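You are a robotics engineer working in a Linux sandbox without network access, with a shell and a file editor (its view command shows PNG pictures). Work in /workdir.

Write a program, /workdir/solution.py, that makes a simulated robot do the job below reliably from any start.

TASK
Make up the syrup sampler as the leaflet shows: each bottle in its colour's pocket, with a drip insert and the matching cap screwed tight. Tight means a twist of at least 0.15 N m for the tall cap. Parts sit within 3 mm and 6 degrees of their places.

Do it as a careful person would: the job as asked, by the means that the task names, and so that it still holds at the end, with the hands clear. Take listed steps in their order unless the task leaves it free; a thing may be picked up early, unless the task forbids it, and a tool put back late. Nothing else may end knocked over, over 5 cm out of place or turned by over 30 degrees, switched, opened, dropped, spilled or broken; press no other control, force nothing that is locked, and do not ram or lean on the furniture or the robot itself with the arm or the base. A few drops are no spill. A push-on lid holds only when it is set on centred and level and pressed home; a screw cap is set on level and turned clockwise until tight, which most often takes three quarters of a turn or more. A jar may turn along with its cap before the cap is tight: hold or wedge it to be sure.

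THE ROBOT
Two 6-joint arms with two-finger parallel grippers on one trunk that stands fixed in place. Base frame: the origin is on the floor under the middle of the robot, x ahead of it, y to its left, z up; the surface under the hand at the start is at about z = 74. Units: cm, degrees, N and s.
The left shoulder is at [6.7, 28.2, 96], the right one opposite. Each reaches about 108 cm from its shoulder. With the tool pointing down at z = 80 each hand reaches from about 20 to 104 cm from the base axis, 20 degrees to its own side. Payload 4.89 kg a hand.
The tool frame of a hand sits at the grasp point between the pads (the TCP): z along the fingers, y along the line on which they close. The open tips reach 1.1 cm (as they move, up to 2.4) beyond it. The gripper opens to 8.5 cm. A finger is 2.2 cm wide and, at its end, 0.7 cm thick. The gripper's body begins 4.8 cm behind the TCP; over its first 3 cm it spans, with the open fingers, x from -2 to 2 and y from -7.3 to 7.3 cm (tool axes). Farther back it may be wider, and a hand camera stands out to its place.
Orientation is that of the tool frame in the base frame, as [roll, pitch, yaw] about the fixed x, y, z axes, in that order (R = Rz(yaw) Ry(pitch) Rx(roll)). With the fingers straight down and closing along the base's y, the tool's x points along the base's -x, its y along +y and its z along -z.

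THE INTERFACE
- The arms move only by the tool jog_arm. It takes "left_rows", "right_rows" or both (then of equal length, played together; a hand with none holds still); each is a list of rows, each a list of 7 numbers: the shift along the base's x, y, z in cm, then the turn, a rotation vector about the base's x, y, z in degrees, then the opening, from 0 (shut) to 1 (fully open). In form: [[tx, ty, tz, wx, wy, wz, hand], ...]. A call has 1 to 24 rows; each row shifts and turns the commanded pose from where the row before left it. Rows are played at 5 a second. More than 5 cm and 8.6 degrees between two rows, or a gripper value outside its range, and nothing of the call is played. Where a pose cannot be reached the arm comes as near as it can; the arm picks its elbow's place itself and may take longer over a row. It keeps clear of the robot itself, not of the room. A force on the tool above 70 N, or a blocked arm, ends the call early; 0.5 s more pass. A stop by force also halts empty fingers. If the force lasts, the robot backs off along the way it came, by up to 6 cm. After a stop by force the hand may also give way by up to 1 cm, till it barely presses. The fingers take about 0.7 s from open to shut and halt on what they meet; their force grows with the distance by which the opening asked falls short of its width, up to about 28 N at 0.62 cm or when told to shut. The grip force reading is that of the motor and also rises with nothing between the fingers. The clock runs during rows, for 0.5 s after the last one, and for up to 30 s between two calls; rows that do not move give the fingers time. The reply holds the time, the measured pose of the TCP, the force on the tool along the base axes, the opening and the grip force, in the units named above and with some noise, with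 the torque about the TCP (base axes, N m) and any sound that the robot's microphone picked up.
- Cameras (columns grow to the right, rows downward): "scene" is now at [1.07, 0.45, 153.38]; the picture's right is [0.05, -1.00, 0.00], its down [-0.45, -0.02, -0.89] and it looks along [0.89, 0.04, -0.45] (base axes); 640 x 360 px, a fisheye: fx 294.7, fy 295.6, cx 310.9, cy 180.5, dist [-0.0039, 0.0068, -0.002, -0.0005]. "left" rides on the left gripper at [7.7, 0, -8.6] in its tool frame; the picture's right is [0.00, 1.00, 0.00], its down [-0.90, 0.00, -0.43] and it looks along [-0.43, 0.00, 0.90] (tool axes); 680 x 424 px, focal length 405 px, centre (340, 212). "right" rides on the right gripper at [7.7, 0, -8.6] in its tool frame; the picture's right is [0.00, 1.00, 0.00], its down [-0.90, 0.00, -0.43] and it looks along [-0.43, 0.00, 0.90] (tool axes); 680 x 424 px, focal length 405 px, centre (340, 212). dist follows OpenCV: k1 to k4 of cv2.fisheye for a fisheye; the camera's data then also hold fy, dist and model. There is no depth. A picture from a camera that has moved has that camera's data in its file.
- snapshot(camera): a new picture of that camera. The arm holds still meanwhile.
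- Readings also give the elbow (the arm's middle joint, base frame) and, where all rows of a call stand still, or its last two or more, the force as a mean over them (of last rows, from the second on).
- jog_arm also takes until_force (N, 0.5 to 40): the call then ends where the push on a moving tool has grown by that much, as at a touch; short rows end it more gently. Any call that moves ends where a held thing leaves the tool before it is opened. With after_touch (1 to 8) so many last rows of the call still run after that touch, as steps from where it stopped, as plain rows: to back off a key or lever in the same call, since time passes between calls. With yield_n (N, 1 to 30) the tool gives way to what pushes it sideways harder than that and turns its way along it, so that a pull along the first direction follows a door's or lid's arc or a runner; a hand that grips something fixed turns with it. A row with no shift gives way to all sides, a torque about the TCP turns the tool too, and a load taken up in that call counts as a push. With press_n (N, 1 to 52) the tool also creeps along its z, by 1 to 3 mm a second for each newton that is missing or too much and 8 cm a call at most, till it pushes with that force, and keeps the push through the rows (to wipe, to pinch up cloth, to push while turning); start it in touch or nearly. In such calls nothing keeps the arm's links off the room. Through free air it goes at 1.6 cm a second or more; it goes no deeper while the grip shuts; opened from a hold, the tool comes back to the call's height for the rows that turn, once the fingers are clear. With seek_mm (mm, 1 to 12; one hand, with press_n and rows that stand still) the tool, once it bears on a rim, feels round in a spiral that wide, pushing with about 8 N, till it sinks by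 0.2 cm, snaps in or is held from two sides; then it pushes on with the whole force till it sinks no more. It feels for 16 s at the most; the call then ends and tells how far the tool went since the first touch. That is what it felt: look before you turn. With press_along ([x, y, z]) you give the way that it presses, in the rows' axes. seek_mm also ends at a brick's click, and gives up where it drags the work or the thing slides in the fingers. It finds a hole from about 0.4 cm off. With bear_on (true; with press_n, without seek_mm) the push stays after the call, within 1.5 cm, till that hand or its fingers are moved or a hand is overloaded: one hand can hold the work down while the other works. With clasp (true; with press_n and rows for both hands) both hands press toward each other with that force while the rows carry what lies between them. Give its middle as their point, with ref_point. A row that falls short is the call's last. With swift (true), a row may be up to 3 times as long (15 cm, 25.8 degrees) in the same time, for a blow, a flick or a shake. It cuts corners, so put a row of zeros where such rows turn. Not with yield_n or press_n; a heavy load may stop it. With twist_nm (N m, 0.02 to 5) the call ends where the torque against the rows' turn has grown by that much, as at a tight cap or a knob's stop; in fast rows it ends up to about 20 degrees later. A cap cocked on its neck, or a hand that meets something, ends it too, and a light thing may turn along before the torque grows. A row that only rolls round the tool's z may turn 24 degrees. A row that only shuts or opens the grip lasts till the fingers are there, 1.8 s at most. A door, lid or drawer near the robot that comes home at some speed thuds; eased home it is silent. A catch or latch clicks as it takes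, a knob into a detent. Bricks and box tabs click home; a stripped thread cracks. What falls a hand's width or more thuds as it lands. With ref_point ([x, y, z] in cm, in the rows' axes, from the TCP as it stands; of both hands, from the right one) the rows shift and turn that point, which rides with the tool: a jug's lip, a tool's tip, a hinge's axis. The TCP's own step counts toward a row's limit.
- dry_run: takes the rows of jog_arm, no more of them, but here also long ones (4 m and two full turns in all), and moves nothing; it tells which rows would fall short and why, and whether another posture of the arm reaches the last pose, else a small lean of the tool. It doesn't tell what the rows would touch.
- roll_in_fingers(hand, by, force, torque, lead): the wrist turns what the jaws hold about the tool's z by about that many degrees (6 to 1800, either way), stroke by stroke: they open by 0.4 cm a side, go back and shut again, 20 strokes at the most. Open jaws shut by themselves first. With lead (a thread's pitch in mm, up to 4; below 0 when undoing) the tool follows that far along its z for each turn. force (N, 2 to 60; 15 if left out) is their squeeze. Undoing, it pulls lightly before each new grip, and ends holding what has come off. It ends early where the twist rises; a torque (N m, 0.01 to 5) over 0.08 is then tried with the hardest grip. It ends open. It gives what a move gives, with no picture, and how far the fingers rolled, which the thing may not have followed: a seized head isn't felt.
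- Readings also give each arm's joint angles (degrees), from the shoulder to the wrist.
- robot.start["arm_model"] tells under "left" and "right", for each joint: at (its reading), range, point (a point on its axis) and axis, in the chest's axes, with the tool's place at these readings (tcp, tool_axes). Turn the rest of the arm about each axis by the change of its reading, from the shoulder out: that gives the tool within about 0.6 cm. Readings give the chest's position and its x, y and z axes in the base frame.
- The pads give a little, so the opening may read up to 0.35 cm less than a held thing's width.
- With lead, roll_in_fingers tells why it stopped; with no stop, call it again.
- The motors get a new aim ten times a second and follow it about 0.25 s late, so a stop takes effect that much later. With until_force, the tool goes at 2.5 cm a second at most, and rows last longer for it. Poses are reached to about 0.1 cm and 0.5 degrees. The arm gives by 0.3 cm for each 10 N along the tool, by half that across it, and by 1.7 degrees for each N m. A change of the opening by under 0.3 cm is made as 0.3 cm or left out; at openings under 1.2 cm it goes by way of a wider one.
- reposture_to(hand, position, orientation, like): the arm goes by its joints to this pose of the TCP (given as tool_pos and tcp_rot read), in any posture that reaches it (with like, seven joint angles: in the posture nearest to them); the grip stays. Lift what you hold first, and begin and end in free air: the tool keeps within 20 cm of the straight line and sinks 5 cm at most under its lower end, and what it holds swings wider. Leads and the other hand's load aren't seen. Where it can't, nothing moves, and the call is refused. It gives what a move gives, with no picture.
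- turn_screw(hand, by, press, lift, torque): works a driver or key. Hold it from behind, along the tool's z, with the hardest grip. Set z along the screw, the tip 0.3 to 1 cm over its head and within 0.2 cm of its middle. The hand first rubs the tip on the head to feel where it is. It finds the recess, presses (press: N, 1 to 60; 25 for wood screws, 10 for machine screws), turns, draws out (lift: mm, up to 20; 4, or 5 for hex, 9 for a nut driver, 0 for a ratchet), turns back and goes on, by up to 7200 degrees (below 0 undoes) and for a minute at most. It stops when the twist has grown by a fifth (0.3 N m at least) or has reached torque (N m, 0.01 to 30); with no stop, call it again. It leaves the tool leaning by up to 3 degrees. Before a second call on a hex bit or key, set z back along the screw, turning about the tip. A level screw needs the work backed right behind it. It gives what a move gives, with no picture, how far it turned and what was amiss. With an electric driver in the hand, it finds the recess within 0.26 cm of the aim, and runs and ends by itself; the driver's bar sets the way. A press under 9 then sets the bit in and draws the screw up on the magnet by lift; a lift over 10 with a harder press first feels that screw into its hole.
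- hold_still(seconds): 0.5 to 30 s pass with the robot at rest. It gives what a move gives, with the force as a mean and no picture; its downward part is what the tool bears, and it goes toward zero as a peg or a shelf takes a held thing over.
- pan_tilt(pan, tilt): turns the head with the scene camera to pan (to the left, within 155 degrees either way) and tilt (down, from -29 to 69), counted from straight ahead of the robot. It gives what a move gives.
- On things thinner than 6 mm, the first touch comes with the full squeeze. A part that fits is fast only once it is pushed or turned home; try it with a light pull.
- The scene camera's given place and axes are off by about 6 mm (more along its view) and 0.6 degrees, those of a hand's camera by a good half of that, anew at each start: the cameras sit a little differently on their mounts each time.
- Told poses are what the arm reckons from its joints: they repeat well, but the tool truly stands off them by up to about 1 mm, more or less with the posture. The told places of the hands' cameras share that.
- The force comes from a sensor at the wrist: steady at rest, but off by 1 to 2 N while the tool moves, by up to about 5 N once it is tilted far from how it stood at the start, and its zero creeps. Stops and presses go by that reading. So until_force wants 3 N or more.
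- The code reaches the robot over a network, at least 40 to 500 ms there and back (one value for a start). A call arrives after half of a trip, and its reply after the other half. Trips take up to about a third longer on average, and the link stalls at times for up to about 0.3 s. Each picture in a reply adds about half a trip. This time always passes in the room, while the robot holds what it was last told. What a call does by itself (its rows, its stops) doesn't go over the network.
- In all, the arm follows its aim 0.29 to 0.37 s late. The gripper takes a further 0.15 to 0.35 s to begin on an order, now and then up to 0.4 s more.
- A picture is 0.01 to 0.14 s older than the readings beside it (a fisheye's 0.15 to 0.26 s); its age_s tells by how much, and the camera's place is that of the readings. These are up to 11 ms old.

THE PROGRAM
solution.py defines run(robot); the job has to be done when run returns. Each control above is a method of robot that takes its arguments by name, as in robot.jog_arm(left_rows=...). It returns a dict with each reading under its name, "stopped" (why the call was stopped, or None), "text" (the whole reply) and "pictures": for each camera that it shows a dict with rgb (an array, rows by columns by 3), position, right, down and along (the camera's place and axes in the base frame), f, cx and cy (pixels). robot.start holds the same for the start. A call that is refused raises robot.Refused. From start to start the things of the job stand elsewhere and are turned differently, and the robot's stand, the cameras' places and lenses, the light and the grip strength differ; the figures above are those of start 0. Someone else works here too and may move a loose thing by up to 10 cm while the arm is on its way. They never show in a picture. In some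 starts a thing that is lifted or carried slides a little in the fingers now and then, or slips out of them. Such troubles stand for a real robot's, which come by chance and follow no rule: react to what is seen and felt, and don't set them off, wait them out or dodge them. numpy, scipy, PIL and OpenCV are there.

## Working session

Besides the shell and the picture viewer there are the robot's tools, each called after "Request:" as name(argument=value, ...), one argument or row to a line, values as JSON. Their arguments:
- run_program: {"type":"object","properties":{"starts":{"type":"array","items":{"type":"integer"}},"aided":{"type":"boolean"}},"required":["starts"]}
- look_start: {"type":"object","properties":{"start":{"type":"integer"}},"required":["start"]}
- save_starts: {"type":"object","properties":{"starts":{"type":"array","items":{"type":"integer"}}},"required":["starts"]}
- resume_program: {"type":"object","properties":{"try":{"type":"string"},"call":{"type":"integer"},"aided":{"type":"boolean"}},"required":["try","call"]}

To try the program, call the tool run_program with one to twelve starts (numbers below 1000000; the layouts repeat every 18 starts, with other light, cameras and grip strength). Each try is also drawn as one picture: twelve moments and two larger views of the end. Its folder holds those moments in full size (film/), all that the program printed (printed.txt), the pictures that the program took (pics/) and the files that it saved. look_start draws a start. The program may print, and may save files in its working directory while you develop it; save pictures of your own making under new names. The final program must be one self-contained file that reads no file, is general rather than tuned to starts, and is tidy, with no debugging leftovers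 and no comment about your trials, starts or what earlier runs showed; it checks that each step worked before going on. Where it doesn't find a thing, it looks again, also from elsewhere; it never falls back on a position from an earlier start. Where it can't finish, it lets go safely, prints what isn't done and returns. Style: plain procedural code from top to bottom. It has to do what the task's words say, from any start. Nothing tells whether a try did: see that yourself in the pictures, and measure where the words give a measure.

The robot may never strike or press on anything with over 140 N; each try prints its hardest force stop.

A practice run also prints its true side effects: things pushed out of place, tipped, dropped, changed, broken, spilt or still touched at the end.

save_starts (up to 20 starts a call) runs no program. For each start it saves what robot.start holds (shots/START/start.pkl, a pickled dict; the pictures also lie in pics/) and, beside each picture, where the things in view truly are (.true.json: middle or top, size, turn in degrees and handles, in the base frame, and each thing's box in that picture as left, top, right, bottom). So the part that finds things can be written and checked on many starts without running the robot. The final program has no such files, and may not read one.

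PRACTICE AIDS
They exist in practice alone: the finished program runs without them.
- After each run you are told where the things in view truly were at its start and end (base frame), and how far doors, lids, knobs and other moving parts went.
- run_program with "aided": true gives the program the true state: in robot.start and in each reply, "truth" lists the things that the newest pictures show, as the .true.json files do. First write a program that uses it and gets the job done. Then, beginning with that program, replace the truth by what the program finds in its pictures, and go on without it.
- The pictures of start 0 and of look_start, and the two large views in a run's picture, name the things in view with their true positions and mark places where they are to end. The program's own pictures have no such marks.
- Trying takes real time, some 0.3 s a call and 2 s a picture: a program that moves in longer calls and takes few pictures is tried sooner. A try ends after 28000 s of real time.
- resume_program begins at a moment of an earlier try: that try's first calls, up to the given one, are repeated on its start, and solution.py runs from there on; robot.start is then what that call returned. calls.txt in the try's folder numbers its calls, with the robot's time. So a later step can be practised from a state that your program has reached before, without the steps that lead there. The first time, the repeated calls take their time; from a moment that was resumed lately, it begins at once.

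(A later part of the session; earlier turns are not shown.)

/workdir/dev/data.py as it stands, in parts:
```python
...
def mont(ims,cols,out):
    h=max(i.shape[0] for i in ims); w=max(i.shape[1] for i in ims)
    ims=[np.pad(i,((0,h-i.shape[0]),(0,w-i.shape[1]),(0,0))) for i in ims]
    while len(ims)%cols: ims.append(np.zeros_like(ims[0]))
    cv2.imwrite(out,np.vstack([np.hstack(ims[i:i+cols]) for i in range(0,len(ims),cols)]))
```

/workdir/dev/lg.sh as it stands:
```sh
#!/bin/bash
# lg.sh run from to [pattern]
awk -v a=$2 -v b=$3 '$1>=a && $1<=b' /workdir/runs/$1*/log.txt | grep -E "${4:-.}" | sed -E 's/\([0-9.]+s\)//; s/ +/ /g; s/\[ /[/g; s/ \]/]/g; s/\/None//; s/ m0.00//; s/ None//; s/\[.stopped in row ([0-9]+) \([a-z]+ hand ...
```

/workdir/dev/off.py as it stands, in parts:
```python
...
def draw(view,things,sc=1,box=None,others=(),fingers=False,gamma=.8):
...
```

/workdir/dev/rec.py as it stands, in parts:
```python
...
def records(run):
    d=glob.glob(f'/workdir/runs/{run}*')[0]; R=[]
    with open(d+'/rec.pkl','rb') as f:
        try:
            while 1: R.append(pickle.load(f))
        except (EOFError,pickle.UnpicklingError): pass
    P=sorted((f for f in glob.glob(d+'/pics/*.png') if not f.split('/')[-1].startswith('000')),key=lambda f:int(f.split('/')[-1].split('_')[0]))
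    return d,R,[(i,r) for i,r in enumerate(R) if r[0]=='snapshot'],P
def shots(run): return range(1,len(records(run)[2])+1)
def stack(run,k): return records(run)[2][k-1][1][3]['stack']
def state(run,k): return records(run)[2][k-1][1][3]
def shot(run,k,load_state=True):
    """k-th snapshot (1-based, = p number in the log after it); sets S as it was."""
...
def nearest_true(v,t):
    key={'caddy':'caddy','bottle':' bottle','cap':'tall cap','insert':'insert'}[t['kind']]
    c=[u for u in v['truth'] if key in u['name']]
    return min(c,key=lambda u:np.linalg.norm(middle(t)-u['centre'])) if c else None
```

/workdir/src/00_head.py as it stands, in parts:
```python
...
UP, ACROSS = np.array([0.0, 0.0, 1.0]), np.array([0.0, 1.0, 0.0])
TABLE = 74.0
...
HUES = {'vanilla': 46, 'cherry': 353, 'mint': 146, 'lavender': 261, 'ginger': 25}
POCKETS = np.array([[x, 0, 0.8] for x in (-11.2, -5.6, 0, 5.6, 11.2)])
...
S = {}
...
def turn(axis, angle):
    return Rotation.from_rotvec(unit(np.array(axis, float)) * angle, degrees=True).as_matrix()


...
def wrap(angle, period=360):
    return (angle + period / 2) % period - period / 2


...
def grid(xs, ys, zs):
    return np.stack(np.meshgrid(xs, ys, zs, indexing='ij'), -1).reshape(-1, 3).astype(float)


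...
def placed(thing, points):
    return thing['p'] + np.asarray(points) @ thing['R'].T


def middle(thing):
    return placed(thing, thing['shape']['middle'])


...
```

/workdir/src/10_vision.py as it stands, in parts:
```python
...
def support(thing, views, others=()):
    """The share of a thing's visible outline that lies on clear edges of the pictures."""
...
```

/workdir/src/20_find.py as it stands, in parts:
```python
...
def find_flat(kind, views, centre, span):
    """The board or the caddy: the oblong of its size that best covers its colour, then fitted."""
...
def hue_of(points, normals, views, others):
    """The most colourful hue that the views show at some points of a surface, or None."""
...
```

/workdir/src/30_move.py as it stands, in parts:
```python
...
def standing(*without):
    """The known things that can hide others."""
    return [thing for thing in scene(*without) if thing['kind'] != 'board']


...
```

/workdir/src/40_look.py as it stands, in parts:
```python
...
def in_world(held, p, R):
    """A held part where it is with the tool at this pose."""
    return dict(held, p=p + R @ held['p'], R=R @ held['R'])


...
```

View /workdir/tmp/a.png

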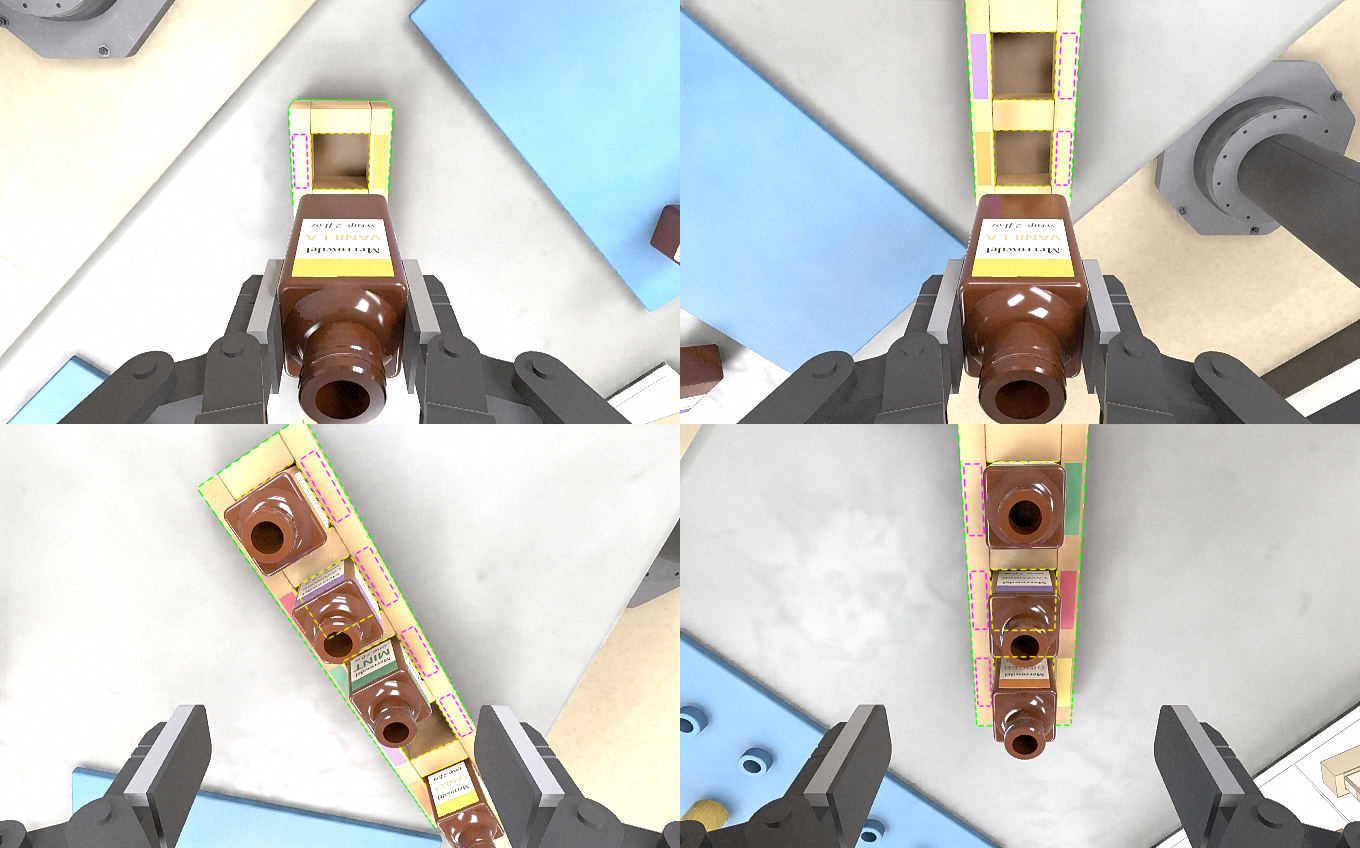

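```bash
cd /workdir; cat > /tmp/t1.py <<'EOF'
exec(open('/workdir/dev/rec.py').read())
run='016_start129'
for k in range(1,30):
    st=state(run,k); c=st['caddy']
    print(k,st['stack'][-4:],c and (c['p'],round(np.degrees(np.arctan2(c['R'][1,0],c['R'][0,0])))))
ks=[k for k in shots(run) if 'seek_caddy' in stack(run,k)]
for k in ks:
    v=shot(run,k); c=find_flat('caddy',[v],np.array([72,8,TABLE]),30); f=dict(c,R=c['R']*[-1,-1,1])
    print(k,round(np.degrees(np.arctan2(c['R'][1,0],c['R'][0,0]))),support(c,[v]),support(f,[v]))
EOF
python3 /tmp/t1.py
```

```text
1 ['seek_caddy', 'look_from', 'snap', 'keep'] None
2 ['calibrate', 'look_from', 'snap', 'keep'] (array([72.16, 21.18, 74.  ]), -165)
3 ['calibrate', 'look_around', 'snap', 'keep'] (array([72.16, 21.18, 74.  ]), -165)
4 ['calibrate', 'look_around', 'snap', 'keep'] (array([72.16, 21.18, 74.  ]), -165)
5 ['calibrate', 'look_around', 'snap', 'keep'] (array([72.16, 21.18, 74.  ]), -165)
6 ['calibrate', 'look_around', 'snap', 'keep'] (array([72.16, 21.18, 74.  ]), -165)
7 ['calibrate', 'look_around', 'snap', 'keep'] (array([72.16, 21.18, 74.  ]), -165)
8 ['survey_board', 'look_from', 'snap', 'keep'] (array([71.75, 21.27, 74.  ]), -165)
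9 ['survey_board', 'look_around', 'snap', 'keep'] (array([71.75, 21.27, 74.  ]), -165)
10 ['survey_board', 'look_around', 'snap', 'keep'] (array([71.75, 21.27, 74.  ]), -165)
11 ['survey_board', 'look_around', 'snap', 'keep'] (array([71.75, 21.27, 74.  ]), -165)
12 ['seek_caddy', 'look_from', 'snap', 'keep'] (array([71.75, 21.27, 74.  ]), -165)
13 ['calibrate', 'look_around', 'snap', 'keep'] (array([71.62, 21.3 , 74.  ]), -165)
14 ['calibrate', 'look_around', 'snap', 'keep'] (array([71.62, 21.3 , 74.  ]), -165)
15 ['calibrate', 'look_around', 'snap', 'keep'] (array([71.62, 21.3 , 74.  ]), -165)
16 ['calibrate', 'look_around', 'snap', 'keep'] (array([71.62, 21.3 , 74.  ]), -165)
17 ['calibrate', 'look_around', 'snap', 'keep'] (array([71.62, 21.3 , 74.  ]), -165)
18 ['survey_board', 'look_from', 'snap', 'keep'] (array([71.7 , 21.23, 74.  ]), -165)
19 ['survey_board', 'look_around', 'snap', 'keep'] (array([71.7 , 21.23, 74.  ]), -165)
20 ['survey_board', 'look_around', 'snap', 'keep'] (array([71.7 , 21.23, 74.  ]), -165)
21 ['survey_board', 'look_around', 'snap', 'keep'] (array([71.7 , 21.23, 74.  ]), -165)
22 ['check_caddy', 'look_around', 'snap', 'keep'] (array([71.7 , 21.23, 74.  ]), -165)
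23 ['check_caddy', 'look_around', 'snap', 'keep'] (array([71.7 , 21.23, 74.  ]), -165)
24 ['draw_caddy_near', 'pick', 'snap', 'keep'] (array([71.74, 21.26, 74.  ]), -165)
25 ['put_caddy_down', 'land', 'snap', 'keep'] None
26 ['check_caddy', 'look_around', 'snap', 'keep'] (array([65.5, 16. , 74. ]), -45)
27 ['check_caddy', 'look_around', 'snap', 'keep'] (array([65.5, 16. , 74. ]), -45)
28 ['inspect', 'look_around', 'snap', 'keep'] (array([65.53, 15.98, 74.  ]), -45)
29 ['inspect', 'look_around', 'snap', 'keep'] (array([65.53, 15.98, 74.  ]), -45)
1 -165 0.7375793618314962 0.635446633591365
12 -165 0.7892453710850756 0.7059732325824599
```

```bash
cd /workdir; ls runs/016_start120 runs/016_start120/film; cat > dev/final.py <<'EOF'
exec(open('/workdir/dev/rec.py').read())
for d in sorted(glob.glob('/workdir/runs/'+sys.argv[1]+'*')):
    run=d.split('/')[-1]; T={}
    for name,kw,r,st in records(run)[1]:
        for u in (r.get('truth') or []) if name=='snapshot' else []:
            if 'caddy' in u['name'] or u['name'].endswith(' bottle'): T[u['name']]=u
    c=T['sampler caddy']; x=turn(UP,c['yaw'])[:,0]
    print(run,c['yaw'],[round(float((np.array(T[f'square {k} bottle']['centre'])-c['centre'])@x),1) for k in HUES])
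    records.cache_clear()
EOF
python3 dev/final.py 015; python3 dev/final.py 016
```

```text
runs/016_start120:
calls.txt
film
film.png
log.txt
pics
printed.txt
rec.pkl
solution.py

runs/016_start120/film:
00_0s.png
01_40s.png
02_83s.png
03_142s.png
04_205s.png
05_290s.png
06_366s.png
07_506s.png
08_699s.png
09_909s.png
10_1009s.png
11_1163s.png
015_start108 -29.0 [-11.2, -5.6, 0.0, 5.6, 11.2]
015_start109 -49.0 [-11.1, -5.6, 0.0, 5.6, 11.3]
015_start110 -117.0 [11.3, 5.6, 0.0, -5.5, -11.1]
015_start111 154.0 [11.1, -11.3, -0.1, 20.8, -11.3]
015_start112 131.0 [11.2, 5.6, 0.0, -5.5, -11.1]
015_start113 -71.0 [-11.2, -5.6, 0.0, 5.6, 11.2]
015_start114 -34.0 [-11.2, -5.5, 0.0, 5.6, 11.2]
015_start115 67.0 [-11.2, -5.6, 0.0, 5.6, 11.3]
015_start116 -3.0 [-11.2, -5.6, 0.0, 5.6, 11.2]
015_start117 -61.0 [-25.1, -5.6, 0.1, -25.1, -19.6]
015_start118 26.0 [-11.2, -5.6, 0.0, 5.6, 11.3]
015_start119 125.0 [11.2, 5.6, -0.1, -5.6, -11.3]
016_start120 128.0 [11.2, 5.6, 0.0, -5.6, -11.3]
016_start121 27.0 [-11.3, -5.6, 0.0, 5.6, 11.2]
016_start122 63.0 [-11.2, -5.6, 0.0, 5.7, 11.3]
016_start123 32.0 [-11.3, -5.7, 0.0, 5.5, 11.1]
016_start124 -130.0 [11.2, 5.7, 0.0, -5.6, -11.2]
016_start125 -36.0 [-11.2, -5.6, 0.0, 5.6, 11.2]
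016_start127 -49.0 [-11.2, -5.6, 0.0, 5.6, 11.2]
016_start129 135.0 [11.2, 5.5, 0.0, -5.7, -11.2]
016_start135 -52.0 [-11.2, -5.6, 0.1, 5.6, 11.2]
```

View /workdir/runs/016_start120/film.png

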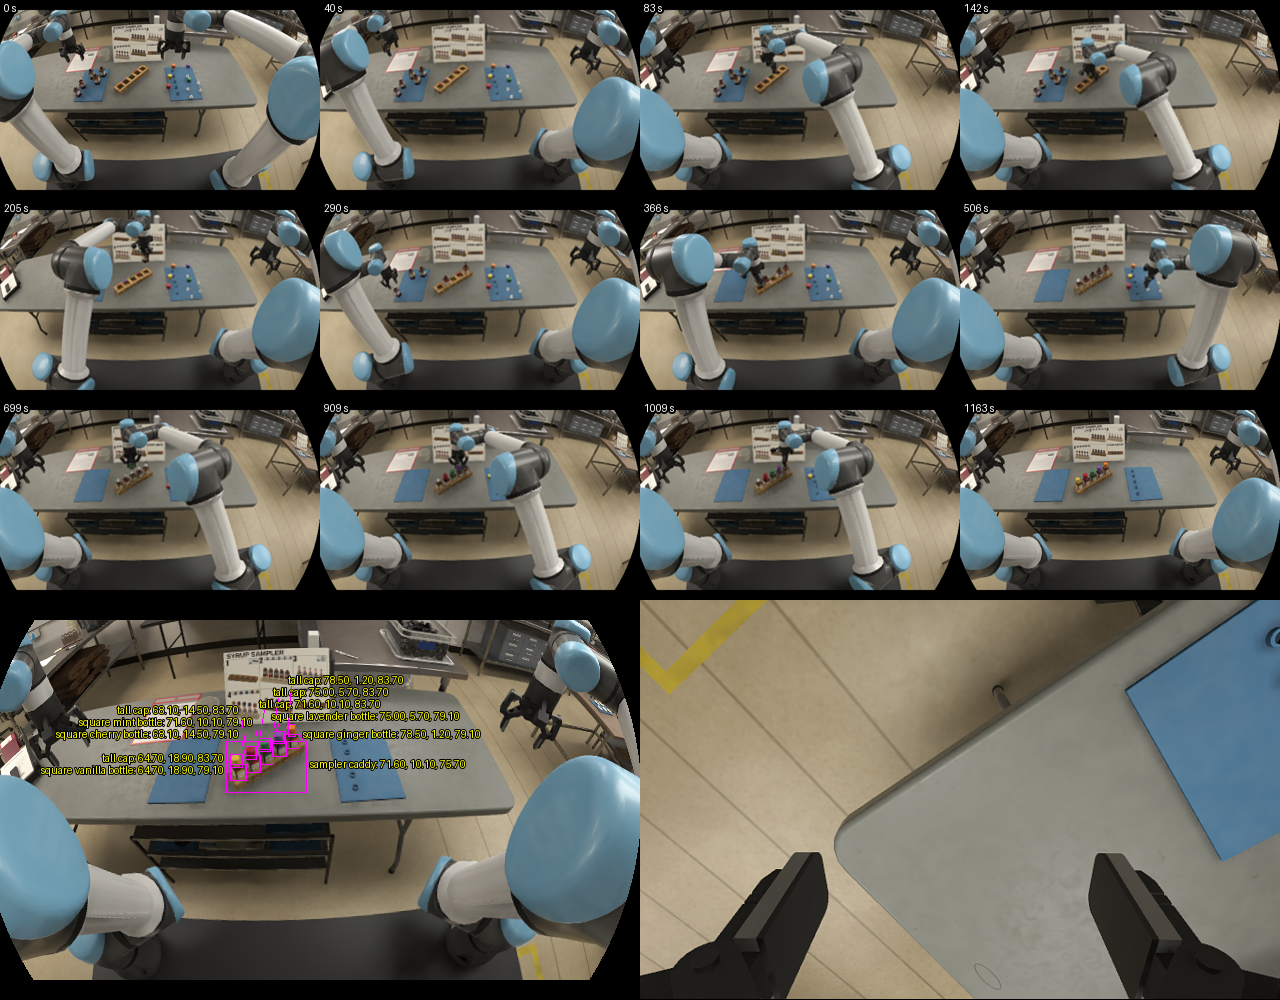

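```bash
cd /workdir
cat > /tmp/t1.py <<'EOF'
exec(open('/workdir/dev/rec.py').read())
# hues at the patches, right and wrong way round, in hover / examine / check_caddy views
import collections
A=collections.defaultdict(list)
patch = grid(np.linspace(-1.4, 1.4, 8), [-2.7, -2.5], [3.42])
for d in sorted(glob.glob('/workdir/runs/01[56]*')):
    run=d.split('/')[-1]
    ks=[k for k in shots(run) if k<100 and ('check_caddy' in stack(run,k) or 'examine' in stack(run,k) or 'calibrate' in stack(run,k)) and 'seek_caddy' not in stack(run,k)]
    for k in ks[8::2]:
        v=shot(run,k); u=[u for u in v['truth'] if 'caddy' in u['name']]
        if not u or not S['caddy'] or 'calibrate' in v['stack']: continue
        c=S['caddy']
        if c['R'][:,0]@turn(UP,u[0]['yaw'])[:,0]<0: c=dict(c,R=c['R']*[-1,-1,1])
        for flip in (0,1):
            cc=dict(c,R=c['R']*[-1,-1,1]) if flip else c
            for i,x in enumerate(POCKETS[:,0]):
                h=hue_of(placed(cc,patch+[x,0,0]),UP,[v],standing(S['caddy']))
                A[flip,i].append(np.nan if h is None else wrap(h-list(HUES.values())[i]))
    records.cache_clear()
for k in sorted(A): a=np.array(A[k]); print(k,len(a),np.isnan(a).sum(),np.nanpercentile(a,[0,2,10,50,90,98,100]))
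EOF
python3 /tmp/t1.py
```

```text
(0, 0) 208 74 [-30.8  -27.61  -4.06  -1.93  -0.03   9.42  14.09]
(0, 1) 208 51 [-4.45 -0.72  0.26  1.08  2.25 18.4  40.39]
(0, 2) 208 50 [-132.89 -128.92   -6.95   -4.96   -3.31   -2.06   -1.74]
(0, 3) 208 56 [ -3.85  -2.93   0.12   2.13   4.3  111.97 133.19]
(0, 4) 208 82 [-8.91 -7.17 -4.57 -1.63  1.05 18.67 24.32]
(1, 0) 208 62 [-28.03 -18.11 -15.22 -13.71 -12.1  -10.71  11.98]
(1, 1) 208 46 [24.81 36.17 37.53 39.13 40.89 41.47 62.98]
(1, 2) 208 41 [-129.34 -116.71 -114.8  -113.29 -111.98 -111.47 -100.97]
(1, 3) 208 57 [115.18 129.21 129.87 131.34 133.04 133.87 158.98]
(1, 4) 208 85 [-7.78 -6.86  5.15  7.    8.69 11.93 21.03]
```

```bash
cd /workdir; cat dev/p3.py; W=190 dev/lg.sh 016_start129 575 680; cat > /tmp/t2.py <<'EOF'
exec(open('/workdir/dev/rec.py').read())
run='016_start129'; V=[shot(run,k) for k in (207,208)]; shot(run,209)
for t in S['loose']: print(t['kind'],t['colour'],middle(t),t['R'][:,2])
print(S['fixed'][-6]['p'],S['fixed'][-6]['R'][:,0])
mont([draw(v,S['loose'],1) for v in V],2,'/workdir/tmp/a.png')
EOF
python3 /tmp/t2.py
```

```text
exec(open('/workdir/dev/rec.py').read())
def planning_state(run,k):
    v=shot(run,k); B=[t for t in S['fixed'] if t['kind']=='board']
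    S['boards']={'left':[B[0]],'right':[B[1]]}; board=B[0]
    if not any(t['kind']=='cup' for t in S['fixed']): S['fixed'].append(rested('cup',board['p']+[31,-1.5,0],TABLE,0))
    S['aim']={h:measured(h) for h in SIDE}; S['turn']=v['hand']
    return v
if __name__=='__main__' and len(sys.argv)>3:
  v=planning_state(sys.argv[1],int(sys.argv[2]))
  for t in S['loose']:
    if t['kind']!=sys.argv[3]: continue
    print(t['colour'],middle(t),'axis',t['R'][:,2],'x',t['R'][:,0],'stretch',[round(stretch(h,middle(t)),1) for h in SIDE])
    for h in SIDE:
        for nm,ch in [('any',lambda held:0)]+[(tilt,lambda held,tilt=tilt:landing_cost(held,tilt)) for tilt in PUT_DOWN[t['kind']]]:
            print(' ',h,nm,[(round(g['cost'],1),round(slant_of(g['held'])),g['held']['width'],round(angle_between(g['R'][:,2],-UP))) for g in grasps(h,t,scene(t),ch,3)])
    for r in range(4):
        t0=time.time(); print(' relays',r,bool(plan(t,users_of(t),r,scene(t))),round(time.time()-t0,1))
 579 p204 1145.4 held True p [0.08 0.03 3.7] [-0.05 0. -1.] o 1.21 [err [-0.02 -0.01 -0.02] tilt 1] sup 0.66 
 579 p204 1145.4 hover -> roll -96 bottle/cherry [61.59 19.92 79.1] tilt 0 [err [-0.01 0.02 0.] tilt 0 che] 
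 580 p204 1150.8 creep -> 0.13 F [-0.7 0. 2.] 
 587 p206 1159.9 examine -> insert [61.59 19.91 83.79] tilt 1 m0.63 [err [-0.01 0.01 0.09] tilt 0] off [-0. -0.01 0.09] 
 587 p206 1159.9 confirm -> 
 587 p206 1159.9 clear_way insert [50.84 -25.34 74.92] tilt 111 m0.71 [err [-22.46 -33.34 -8.78] tilt 0]
 591 p208 1168.3 inspect -> insert [50.82 -25.31 74.91] tilt 112 m0.73 [err [-0.08 -0.01 0.01] tilt 111] was [50.84 -25.34 74.92]; loose 6 
 591 p208 1168.3 SETBACK the insert can not be grasped where it is @ clear_way
 591 p208 1168.3 recover 
 599 p211 1185.8 clear_way insert [50.82 -25.33 74.91] tilt 112 m0.68 [err [-0.08 -0.03 0.01] tilt 111]
 603 p213 1197.1 inspect -> insert [50.83 -25.31 74.91] tilt 112 m0.73 [err [-0.07 -0.01 0.01] tilt 111] was [50.82 -25.33 74.91]; loose 6 
 603 p213 1197.1 SETBACK the insert can not be grasped where it is @ clear_way
 603 p213 1197.1 recover 
 611 p216 1214.9 clear_way insert [50.82 -25.33 74.91] tilt 112 m0.68 [err [-0.08 -0.03 0.01] tilt 111]
 615 p218 1226.7 inspect -> insert [50.84 -25.33 74.91] tilt 112 m0.74 [err [-0.06 -0.03 0.01] tilt 111] was [50.82 -25.33 74.91]; loose 6 
 615 p218 1226.7 SETBACK the insert can not be grasped where it is @ clear_way
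 615 p218 1226.7 recover 
 623 p221 1244.2 clear_way insert [50.82 -25.34 74.91] tilt 112 m0.68 [err [-0.08 -0.04 0.01] tilt 111]
 627 p223 1255.9 inspect -> insert [50.81 -25.31 74.91] tilt 112 m0.72 [err [-0.09 -0.01 0.01] tilt 111] was [50.82 -25.34 74.91]; loose 6 
 627 p223 1255.9 SETBACK the insert can not be grasped where it is @ clear_way
 627 p223 1255.9 recover 
 635 p226 1273.3 clear_way insert [50.81 -25.34 74.91] tilt 112 m0.69 [err [-0.09 -0.04 0.01] tilt 111]
 639 p228 1285.3 inspect -> insert [50.82 -25.32 74.91] tilt 112 m0.72 [err [-0.08 -0.02 0.01] tilt 111] was [50.81 -25.34 74.91]; loose 6 
 639 p228 1285.3 SETBACK the insert can not be grasped where it is @ clear_way
 639 p228 1285.3 recover 
 647 p231 1302.9 clear_way insert [50.83 -25.34 74.91] tilt 112 m0.69 [err [-0.07 -0.04 0.01] tilt 111]
 651 p233 1314.8 inspect -> insert [50.81 -25.31 74.91] tilt 112 m0.74 [err [-0.09 -0.01 0.01] tilt 111] was [50.83 -25.34 74.91]; loose 6 
 651 p233 1314.8 SETBACK the insert can not be grasped where it is @ clear_way
 651 p233 1314.8 recover 
 659 p236 1332.5 clear_way insert [50.83 -25.34 74.91] tilt 112 m0.68 [err [-0.07 -0.04 0.01] tilt 111]
 663 p238 1344.3 inspect -> insert [50.83 -25.32 74.9] tilt 112 m0.73 [err [-0.07 -0.02 0.] tilt 111] was [50.83 -25.34 74.91]; loose 6 
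 663 p238 1344.3 SETBACK the insert can not be grasped where it is @ clear_way
 663 p238 1344.3 recover 
 671 p241 1362.0 clear_way insert [50.83 -25.34 74.91] tilt 112 m0.68 [err [-0.07 -0.04 0.01] tilt 111]
 672 p241 1371.8 SETBACK the arm fell short of its pose @ inspect>look_around>travel>glide
 672 p241 1371.8 recover 
 680 p244 1386.2 clear_way insert [50.82 -25.35 74.91] tilt 112 m0.69 [err [-0.08 -0.05 0.01] tilt 111]
cap lavender [ 50.93 -22.83  75.47] [-1.   -0.08  0.01]
insert None [ 50.82 -25.31  74.91] [-0.9   0.23 -0.38]
cap cherry [ 78.65 -26.62  76.35] [0. 0. 1.]
cap ginger [ 72.62 -28.23  76.35] [0. 0. 1.]
cap mint [ 88.92 -15.99  75.52] [ 0.99  0.12 -0.04]
cap vanilla [ 64.34 -20.89  76.35] [0. 0. 1.]
[ 69.74 -18.32  74.  ] [ 1.   -0.02 -0.  ]
```

View /workdir/tmp/a.png

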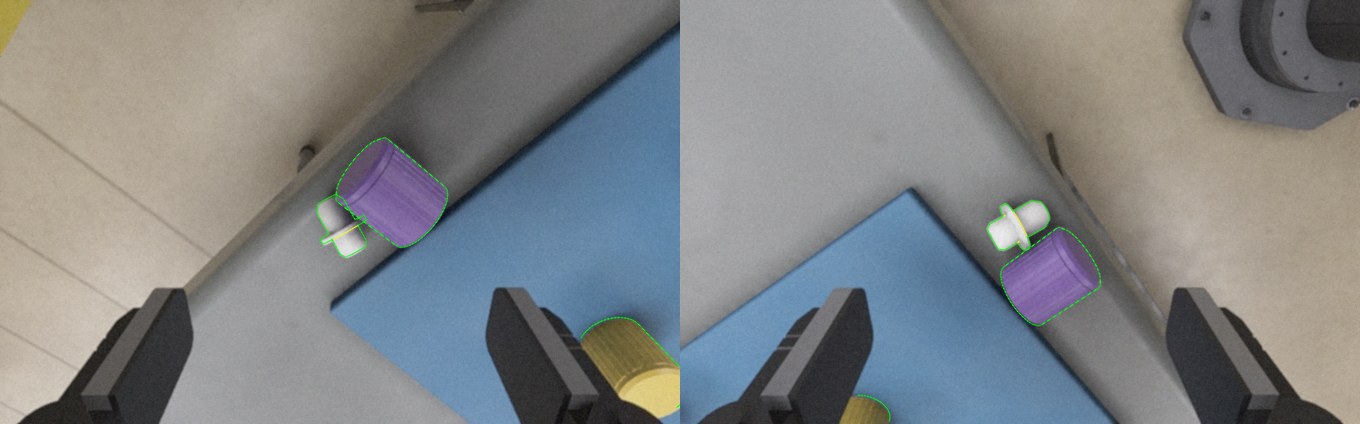

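```bash
cd /workdir; sed -i 's/^    if not any(t\[.kind.\]==.cup.*$//' dev/p3.py; python3 dev/p3.py 016_start129 209 insert; python3 dev/p3.py 016_start129 209 cap | head -12; W=250 dev/lg.sh 016_start129 672 672; grep -n "fell\|short" runs/016_start129/calls.txt | head -3; sed -n '672,674p' runs/016_start129/calls.txt | cut -c1-300
```

```text
None [ 50.82 -25.31  74.91] axis [-0.9   0.23 -0.38] x [ 0.36 -0.09 -0.93] stretch [69.8, 36.0]
  left any []
  left 62 []
  right any []
  right 62 []
 relays 0 False 0.0
 relays 1 False 0.5
 relays 2 False 0.5
 relays 3 False 0.5
lavender [ 50.93 -22.83  75.47] axis [-1.   -0.08  0.01] x [-0.01 -0.01 -1.  ] stretch [67.8, 37.2]
  left any []
  left 0 []
  left 90 []
  right any []
  right 0 []
  right 90 []
 relays 0 False 0.0
 relays 1 False 0.6
 relays 2 False 0.6
 relays 3 False 0.6
cherry [ 78.65 -26.62  76.35] axis [0. 0. 1.] x [ 1.   -0.02  0.  ] stretch [89.1, 63.2]
 672 p241 1371.8 SETBACK the arm fell short of its pose @ inspect>look_around>travel>glide
 672 p241 1371.8 recover 
672 1371.8 s jog_arm
673 1373.3 s jog_arm
674 1375.5 s jog_arm
```

```bash
cd /workdir; W=170 dev/lg.sh 016_start125 120 145; echo; W=170 dev/lg.sh 016_start125 405 430; echo;  W=170 dev/lg.sh 016_start124 96 118; python3 - <<'EOF'
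exec(open('/workdir/dev/rec.py').read())
R=records('016_start129')[1]
for i in (671,672):
    n,kw,r,st=R[i]; print(n,len(kw.get('right_rows',[])),r['text'][:900])
print(np.cumsum(np.array(R[672][1]['right_rows'])[:,:3],0)+R[671][2]['right_tool_pos'])
EOF
```

```text
 123 p43 273.4 examine -> bottle/lavender [74.62 3.75 79.14] tilt 0 m0.75 [err [0.02 0.05 0.04] tilt 0 lav] off [0.04 -0.01 0.04] 
 123 p43 273.4 confirm -> 
 128 p45 279.5 inspect -> bottle [89.29 26.62 79.1] tilt 0 m0.70 [err [-0.01 0.02 0.] tilt 0 van] was [89.4 26.55 79.1]; loose 13 
 128 p45 279.5 pick bottle left cost 0.2 slant 0 lean 0 roll -2 open 4.9
 131 p46 287.9 creep -> 0.04 F [-0.2 0.9 -0.7] 
 133 p46 291.2 pick -> p [-0. 0. 6.07] [0. 0. -1.] o 2.73 [err [0.07 0.1 2.86] tilt 0 van] 
 134 p47 291.2 held True p [-1.95 0.01 6.93] [0.44 0. -0.9] o 2.73 [err [0.22 0.02 1.56] tilt 0 van] sup 0.55 
 134 p47 291.2 land [74. 16. 74.] tilt 0
 136 p48 294.6 held True p [-2.63 0.01 7.57] [0.49 0. -0.87] o 2.08 [err [0.55 -0.32 1.05] tilt 15 van] sup 0.49 
 137 p48 294.6 . {'uf': 3} [75.19, 15.34, 83.3] roll -15.1 F [-0.8, 2.1, 0.4] T [-0.24, 0.0, 0.1] o 2.08  STOP2 the force on the tool changed 
 138 p48 297.3 creep -> 1.56 F [-0.9 1.8 -0.5] 
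 138 p48 297.3 SETBACK something is in the way where the part was to go @ land
 138 p48 297.3 recover 
 140 p49 298.9 held True p [-1.6 -0.03 9.08] [0.26 0. -0.97] o 2.08 [err [0.1 -0.11 0.12] tilt 15 van] sup 0.54 
 140 p49 298.9 land [74. 16. 74.] tilt 0
 142 p50 301.9 held True p [-1.19 -0.02 9.32] [0.18 0. -0.98] o 2.08 [err [-0.02 -0.01 -0.03] tilt 4 van] sup 0.67 
 143 p50 301.9 . {'uf': 3} [74.54, 15.98, 83.37] roll 9.4 F [-1.4, 1.3, 1.0] T [-0.17, -0.27, 0.05] o 2.08  STOP11 the force on the tool changed 
 144 p50 306.3 creep -> 0.14 F [-1.1 1.3 1.1] 

 408 p129 807.7 inspect -> cap/lavender [61.26 -17.58 76.35] tilt 0 m0.92 [err [-0.04 0.12 0.05] tilt 0] was [61.23 -17.61 76.35]; loose 4 
 408 p129 807.7 pick cap right cost 0.0 slant 0 lean 0 roll -4 open 4.2
 411 p130 814.3 creep -> 0.05 F [0.7 -0.7 -0.1] 
 413 p130 818.1 pick -> p [-0. 0. 2.99] [0. 0. -1.] lavender o 2.85 [err [-0.06 0.12 2.56] tilt 0] 
 414 p131 818.1 held True p [-0.08 0.02 3.04] [0.04 -0. -1.] lavender o 2.85 [err [-0.04 0.14 0.01] tilt 0] sup 0.93 
 414 p131 818.1 set_in 3 lavender
 420 p133 827.4 held False p [-0.08 0.02 3.04] [0.04 -0. -1.] lavender o 2.73 [err [0.22 0.12 -2.64] tilt 11] sup 0.02 
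 420 p133 827.4 SETBACK the cap does not sit right in the fingers @ hover
 420 p133 827.4 recover 
 421 p134 827.4 held False p [-0.08 0.02 3.04] [0.04 -0. -1.] lavender o 2.73 [err [0.22 0.12 -2.64] tilt 11] sup 0.02 
 421 p134 827.4 land [74. -34. 74.8] tilt 0
 424 p135 836.2 held False p [-0.08 0.02 3.04] [0.04 -0. -1.] lavender o 2.73 [err [-0.29 0.09 -2.62] tilt 10] sup 0.01 
 425 p135 839.6 creep -> 0.01 F [0.8 0.4 0.6] 

 97 p35 241.4 examine -> bottle/vanilla [55.47 -4.5 79.13] tilt 0 m0.80 [err [0.07 0.1 0.03] tilt 0 van] off [-0.02 0.02 0.03] 
 97 p35 241.4 confirm -> 
 102 p37 249.6 inspect -> bottle [69.78 43.67 79.1] tilt 0 m0.74 [err [-0.02 0.07 0.] tilt 0 gin] was [69.79 43.66 79.1]; loose 14 
 102 p37 249.6 pick bottle left cost 0.1 slant 0 lean 0 roll -20 open 4.9
 105 p38 260.1 creep -> 0.03 F [0. -0.4 0.] 
 107 p38 263.9 pick -> p [-0. 0. 6.07] [0. 0. -1.] o 3.4 [err [0.03 0.08 2.55] tilt 0 gin] 
 108 p39 263.9 held True p [-2.23 0.03 6.98] [0.44 0. -0.9] o 3.4 [err [0.3 0.38 1.2] tilt 0 gin] sup 0.54 
 108 p39 263.9 land [54. 18. 74.] tilt 0
 110 p40 268.8 held True p [0.29 0.07 8.93] [0.01 -0. -1.] ginger o 2.07 [err [0.06 0.12 0.49] tilt 26 gin] sup 0.62 
 110 p40 268.8 SETBACK the part has turned in the fingers @ land
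 110 p40 268.8 recover 
 112 p41 271.2 held True p [0.17 0. 9.34] [-0.01 -0. -1.] ginger o 2.07 [err [-0.01 0.03 -0.02] tilt 26 gin] sup 0.94 
 112 p41 271.2 land [54. 18. 74.] tilt 0
 114 p42 274.1 held True p [0.15 -0.01 9.44] [-0.01 -0. -1.] ginger o 2.07 [err [0.06 0.09 -0.1] tilt 0 gin] sup 0.88 
 115 p42 277.7 creep -> 0.06 F [-0.1 -0.7 -1.] 
snapshot 0 taken
jog_arm 18 time_s: 1371.8
left_tool_pos: [42.05, 51.98, 114.03]
left_tcp_rot: [179.8, 0.1, -143.8]
left_ft_force: [-0.6, -0.6, 0.6]
left_wrist_torque: [0.09, -0.07, 0.01]
left_opening: 8.51
left_finger_force: 0.0
left_joint angles: [-36.4, -19.6, 0.0, 106.5, 87.0, 90.2, -0.2]
left_elbow: [-5.08, 33.0, 136.01]
right_tool_pos: [51.28, -24.49, 81.71]
right_tcp_rot: [-179.6, 0.3, 134.3]
right_ft_force: [-0.1, 0.2, -0.3]
right_wrist_torque: [-0.02, -0.03, -0.01]
right_opening: 8.51
right_finger_force: 0.0
right_joint angles: [5.4, 17.0, 0.0, 124.6, 141.4, 90.5, 51.1]
right_elbow: [18.31, -40.11, 136.6]
right joints allow a turn about the tool's z of: [120.0, -220.0]
chest position: [-0.0, 0.01, 96.02]
chest axes: [[1.0, 0.0, 0.0], [0.0, 1.0, 0.0], [0.0, 0.0, 1.0]]
head pan, tilt: [2.6, 50.1]Traceback (most recent call last):
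  File "<stdin>", line 5, in <module>
KeyError: 'right_tool_pos'
```

```bash
cd /workdir; cat > /tmp/t2.py <<'EOF'
exec(open('/workdir/dev/rec.py').read())
T=[]
for run,ks in (('016_start125',(131,132,133)),('016_start125',(47,48,49))):
  for k in ks:
    v=shot(run,k); h=v['hand']; w=in_world(S['held'][h],v['p'],v['R']); u=nearest_true(v,w); print(k,v['p'],v['opening'],u['centre'],u['tilt'],u['name'])
    T.append(cv2.resize(draw(v,[w],1),None,fx=.7,fy=.7))
mont(T,3,'/workdir/tmp/a.png')
R=records('016_start125')[1]
for i in range(413,421):
    n,kw,r,st=R[i]
    if n=='jog_arm': print(i,len(kw['right_rows']),r['right_tool_pos'],r['right_opening'],r['right_ft_force'],r['stopped'])
R=records('016_start129')[1]
n,kw,r,st=R[672]; print(np.array(kw['right_rows']).round(1)); print(R[670][2].get('right_tool_pos'),R[668][2].get('right_tool_pos'), R[673][1], R[673][2]['right_tool_pos'],R[673][2]['right_tcp_rot'])
EOF
python3 /tmp/t2.py
```

```text
131 [ 61.24 -17.58  80.3 ] 2.85 [61.3, -17.7, 78.8] 0 tall cap
132 [74.55  3.94 90.09] 2.73 [74.8, 3.9, 91.2] 6 tall cap
133 [74.58  3.94 90.05] 2.73 [74.4, 3.8, 91.2] 11 tall cap
47 [89.36 26.69 83.73] 2.73 [89.2, 26.7, 79.1] 0 square vanilla bottle
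48 [75.2  15.34 83.31] 2.08 [73.6, 16.3, 78.6] 15 square vanilla bottle
49 [75.2  15.32 87.35] 2.08 [73.6, 16.3, 82.6] 15 square vanilla bottle
413 5 [61.24, -17.58, 80.3] 2.85 [0.0, -0.1, 0.5] None
415 16 [74.54, 3.96, 90.07] 2.73 [0.9, 0.2, 0.0] None
416 2 [74.55, 3.94, 90.09] 2.73 [0.8, -0.3, 0.4] None
418 9 [74.58, 3.93, 90.04] 2.73 [-0.1, -0.5, 0.0] None
419 2 [74.58, 3.94, 90.05] 2.73 [-0.1, -0.5, -0.1] None
[[-0.1 -0.2  0.   0.   0.   7.5  1. ]
 [-0.1 -0.2  0.   0.   0.   7.5  1. ]
 [-0.1 -0.2  0.   0.   0.   7.5  1. ]
 [-0.1 -0.2  0.   0.   0.   7.5  1. ]
 [-0.1 -0.2  0.   0.   0.   7.5  1. ]
 [-0.1 -0.2  0.   0.   0.   7.5  1. ]
 [-0.1 -0.2  0.   0.   0.   7.5  1. ]
 [-0.1 -0.2  0.   0.   0.   7.5  1. ]
 [ 0.   0.   0.   0.   0.   0.   1. ]
 [ 0.   0.  -1.8  0.   0.   0.   1. ]
 [ 0.   0.  -1.8  0.   0.   0.   1. ]
 [ 0.   0.  -1.8  0.   0.   0.   1. ]
 [ 0.   0.  -1.8  0.   0.   0.   1. ]
 [ 0.   0.  -1.8  0.   0.   0.   1. ]
 [ 0.   0.  -1.8  0.   0.   0.   1. ]
 [ 0.   0.  -1.8  0.   0.   0.   1. ]
 [ 0.   0.  -1.8  0.   0.   0.   1. ]
 [ 0.   0.   0.   0.   0.   0.   1. ]]
[51.76, -22.97, 96.2] [49.58, -24.62, 96.22] {'right_rows': [[0.0, 0.0, 1.0, -4.969616689786744e-17, -1.4287647983136889e-16, -1.8536767315730528e-14, 1.0], [0.0, 0.0, 1.0, 0.0, 0.0, 0.0, 1.0], [0.0, 0.0, 1.0, 0.0, 0.0, 0.0, 1.0], [0.0, 0.0, 1.0, 0.0, 0.0, 0.0, 1.0]]} [51.24, -24.5, 85.7] [-179.6, 0.3, 134.3]
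```

View /workdir/tmp/a.png

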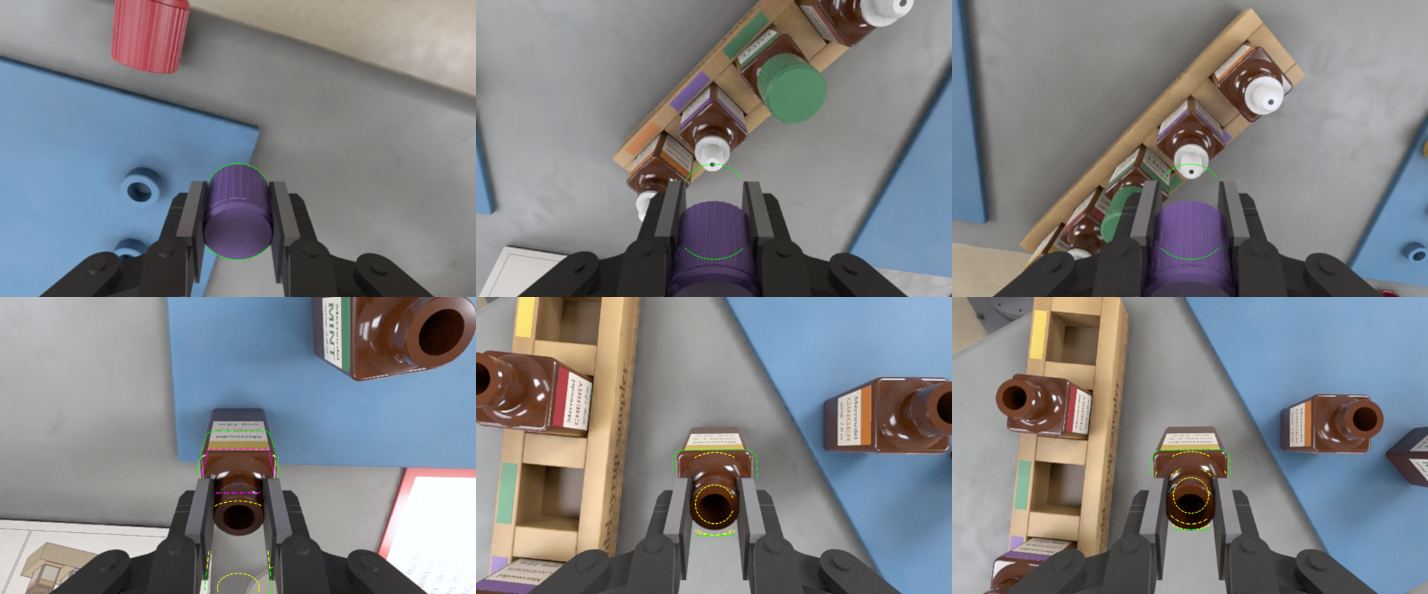

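```bash
cd /workdir; cat > /tmp/t2.py <<'EOF'
exec(open('/workdir/dev/rec.py').read())
R=records('016_start129')[1]
def pose(r): return np.array(r['right_tool_pos']),Rotation.from_euler('xyz',r['right_tcp_rot'],degrees=True)
p,Q=pose(R[587][2] if 'right_tool_pos' in R[587][2] else R[585][2])
for i in range(588,676):
    n,kw,r,st=R[i]
    if n!='jog_arm': continue
    for row in kw['right_rows']: p=p+row[:3]; Q=Rotation.from_rotvec(row[3:6],degrees=True)*Q
    a,B=pose(r)
    if i<625 or i>660: print(i,len(kw['right_rows']),'spin',round(sum(x[5] for x in kw['right_rows'])),a-p,(B*Q.inv()).as_rotvec(degrees=True),r['right_joint angles'][-1])
EOF
python3 /tmp/t2.py
```

```text
Traceback (most recent call last):
  File "/tmp/t2.py", line 4, in <module>
    p,Q=pose(R[587][2] if 'right_tool_pos' in R[587][2] else R[585][2])
        ~~~~^^^^^^^^^^^^^^^^^^^^^^^^^^^^^^^^^^^^^^^^^^^^^^^^^^^^^^^^^^^
  File "/tmp/t2.py", line 3, in pose
    def pose(r): return np.array(r['right_tool_pos']),Rotation.from_euler('xyz',r['right_tcp_rot'],degrees=True)
                                 ~^^^^^^^^^^^^^^^^^^
KeyError: 'right_tool_pos'
```

```bash
cd /workdir; sed -i 's/^p,Q=pose.*/p,Q=pose(R[586][2] if R[586][0]=="jog_arm" else R[585][2])/' /tmp/t2.py; python3 /tmp/t2.py
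```

```text
588 19 spin -31 [-0.06 -0.01 -0.03] [0.   0.14 0.05] 50.0
590 6 spin 100 [-0.03  0.01 -0.01] [0.14 0.02 0.05] -50.2
592 4 spin 0 [-0.09  0.   -0.01] [ 0.08 -0.06  0.05] -50.2
593 7 spin 0 [-0.1   0.02 -0.04] [ 0.08 -0.06  0.05] -50.2
594 9 spin 60 [-0.03  0.07 -0.06] [ 0.    0.   -0.05] -112.0
596 15 spin -110 [-0.06  0.11 -0.05] [ 0.09  0.11 -0.05] 0.2
598 15 spin -110 [ 0.04  0.1  -0.04] [-0.07  0.12  0.15] 111.8
600 18 spin 60 [0.02 0.16 0.  ] [ 0.14 -0.14  0.14] 50.1
602 6 spin 100 [-0.02  0.16  0.01] [-0.14 -0.02  0.14] -50.0
604 4 spin 0 [-0.05  0.17 -0.04] [-0.08  0.06  0.04] -49.8
605 7 spin 0 [-0.05  0.17  0.01] [-0.08  0.06  0.04] -49.9
606 9 spin 60 [-0.03  0.2   0.  ] [ 0.   -0.   -0.16] -111.7
608 15 spin -110 [-0.01  0.18  0.  ] [-0.21  0.08  0.04] 0.4
610 15 spin -110 [0.1  0.29 0.01] [ 0.03  0.1  -0.16] 112.2
612 18 spin 60 [0.02 0.24 0.09] [ 0.21 -0.07  0.03] 50.3
614 6 spin 100 [0.12 0.25 0.06] [-0.12 -0.16  0.23] -50.0
616 4 spin 0 [0.09 0.23 0.07] [-0.12 -0.16  0.13] -49.9
617 7 spin 0 [ 0.06  0.24 -0.01] [-0.12 -0.16  0.13] -49.9
618 9 spin 60 [0.12 0.3  0.04] [ 0.   -0.   -0.07] -111.7
620 15 spin -110 [0.05 0.33 0.01] [-0.21  0.08  0.23] 0.3
622 15 spin -110 [0.14 0.34 0.01] [ 0.1  -0.03  0.03] 112.1
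624 18 spin 60 [0.13 0.37 0.06] [ 0.28 -0.   -0.16] 50.5
662 6 spin 100 [0.37 0.75 0.21] [0.06 0.08 0.35] -49.6
664 4 spin 0 [0.34 0.75 0.23] [0.14 0.02 0.25] -49.5
665 7 spin 0 [0.39 0.74 0.2 ] [0.14 0.02 0.25] -49.5
666 9 spin 60 [0.4  0.8  0.18] [-0.13  0.05  0.15] -111.3
668 15 spin -110 [0.34 0.83 0.19] [-0.11  0.19  0.24] 0.8
670 15 spin -110 [0.49 0.82 0.17] [0.22 0.04 0.04] 112.6
672 18 spin 60 [0.46 0.84 0.27] [-0.14  0.    0.04] 51.1
673 4 spin 0 [0.42 0.83 0.26] [-0.14  0.    0.04] 51.1
674 7 spin 0 [0.41 0.82 0.29] [-0.07  0.07  0.04] 51.1
675 9 spin -59 [0.37 0.88 0.32] [ 0.1  -0.03  0.03] 111.8
```

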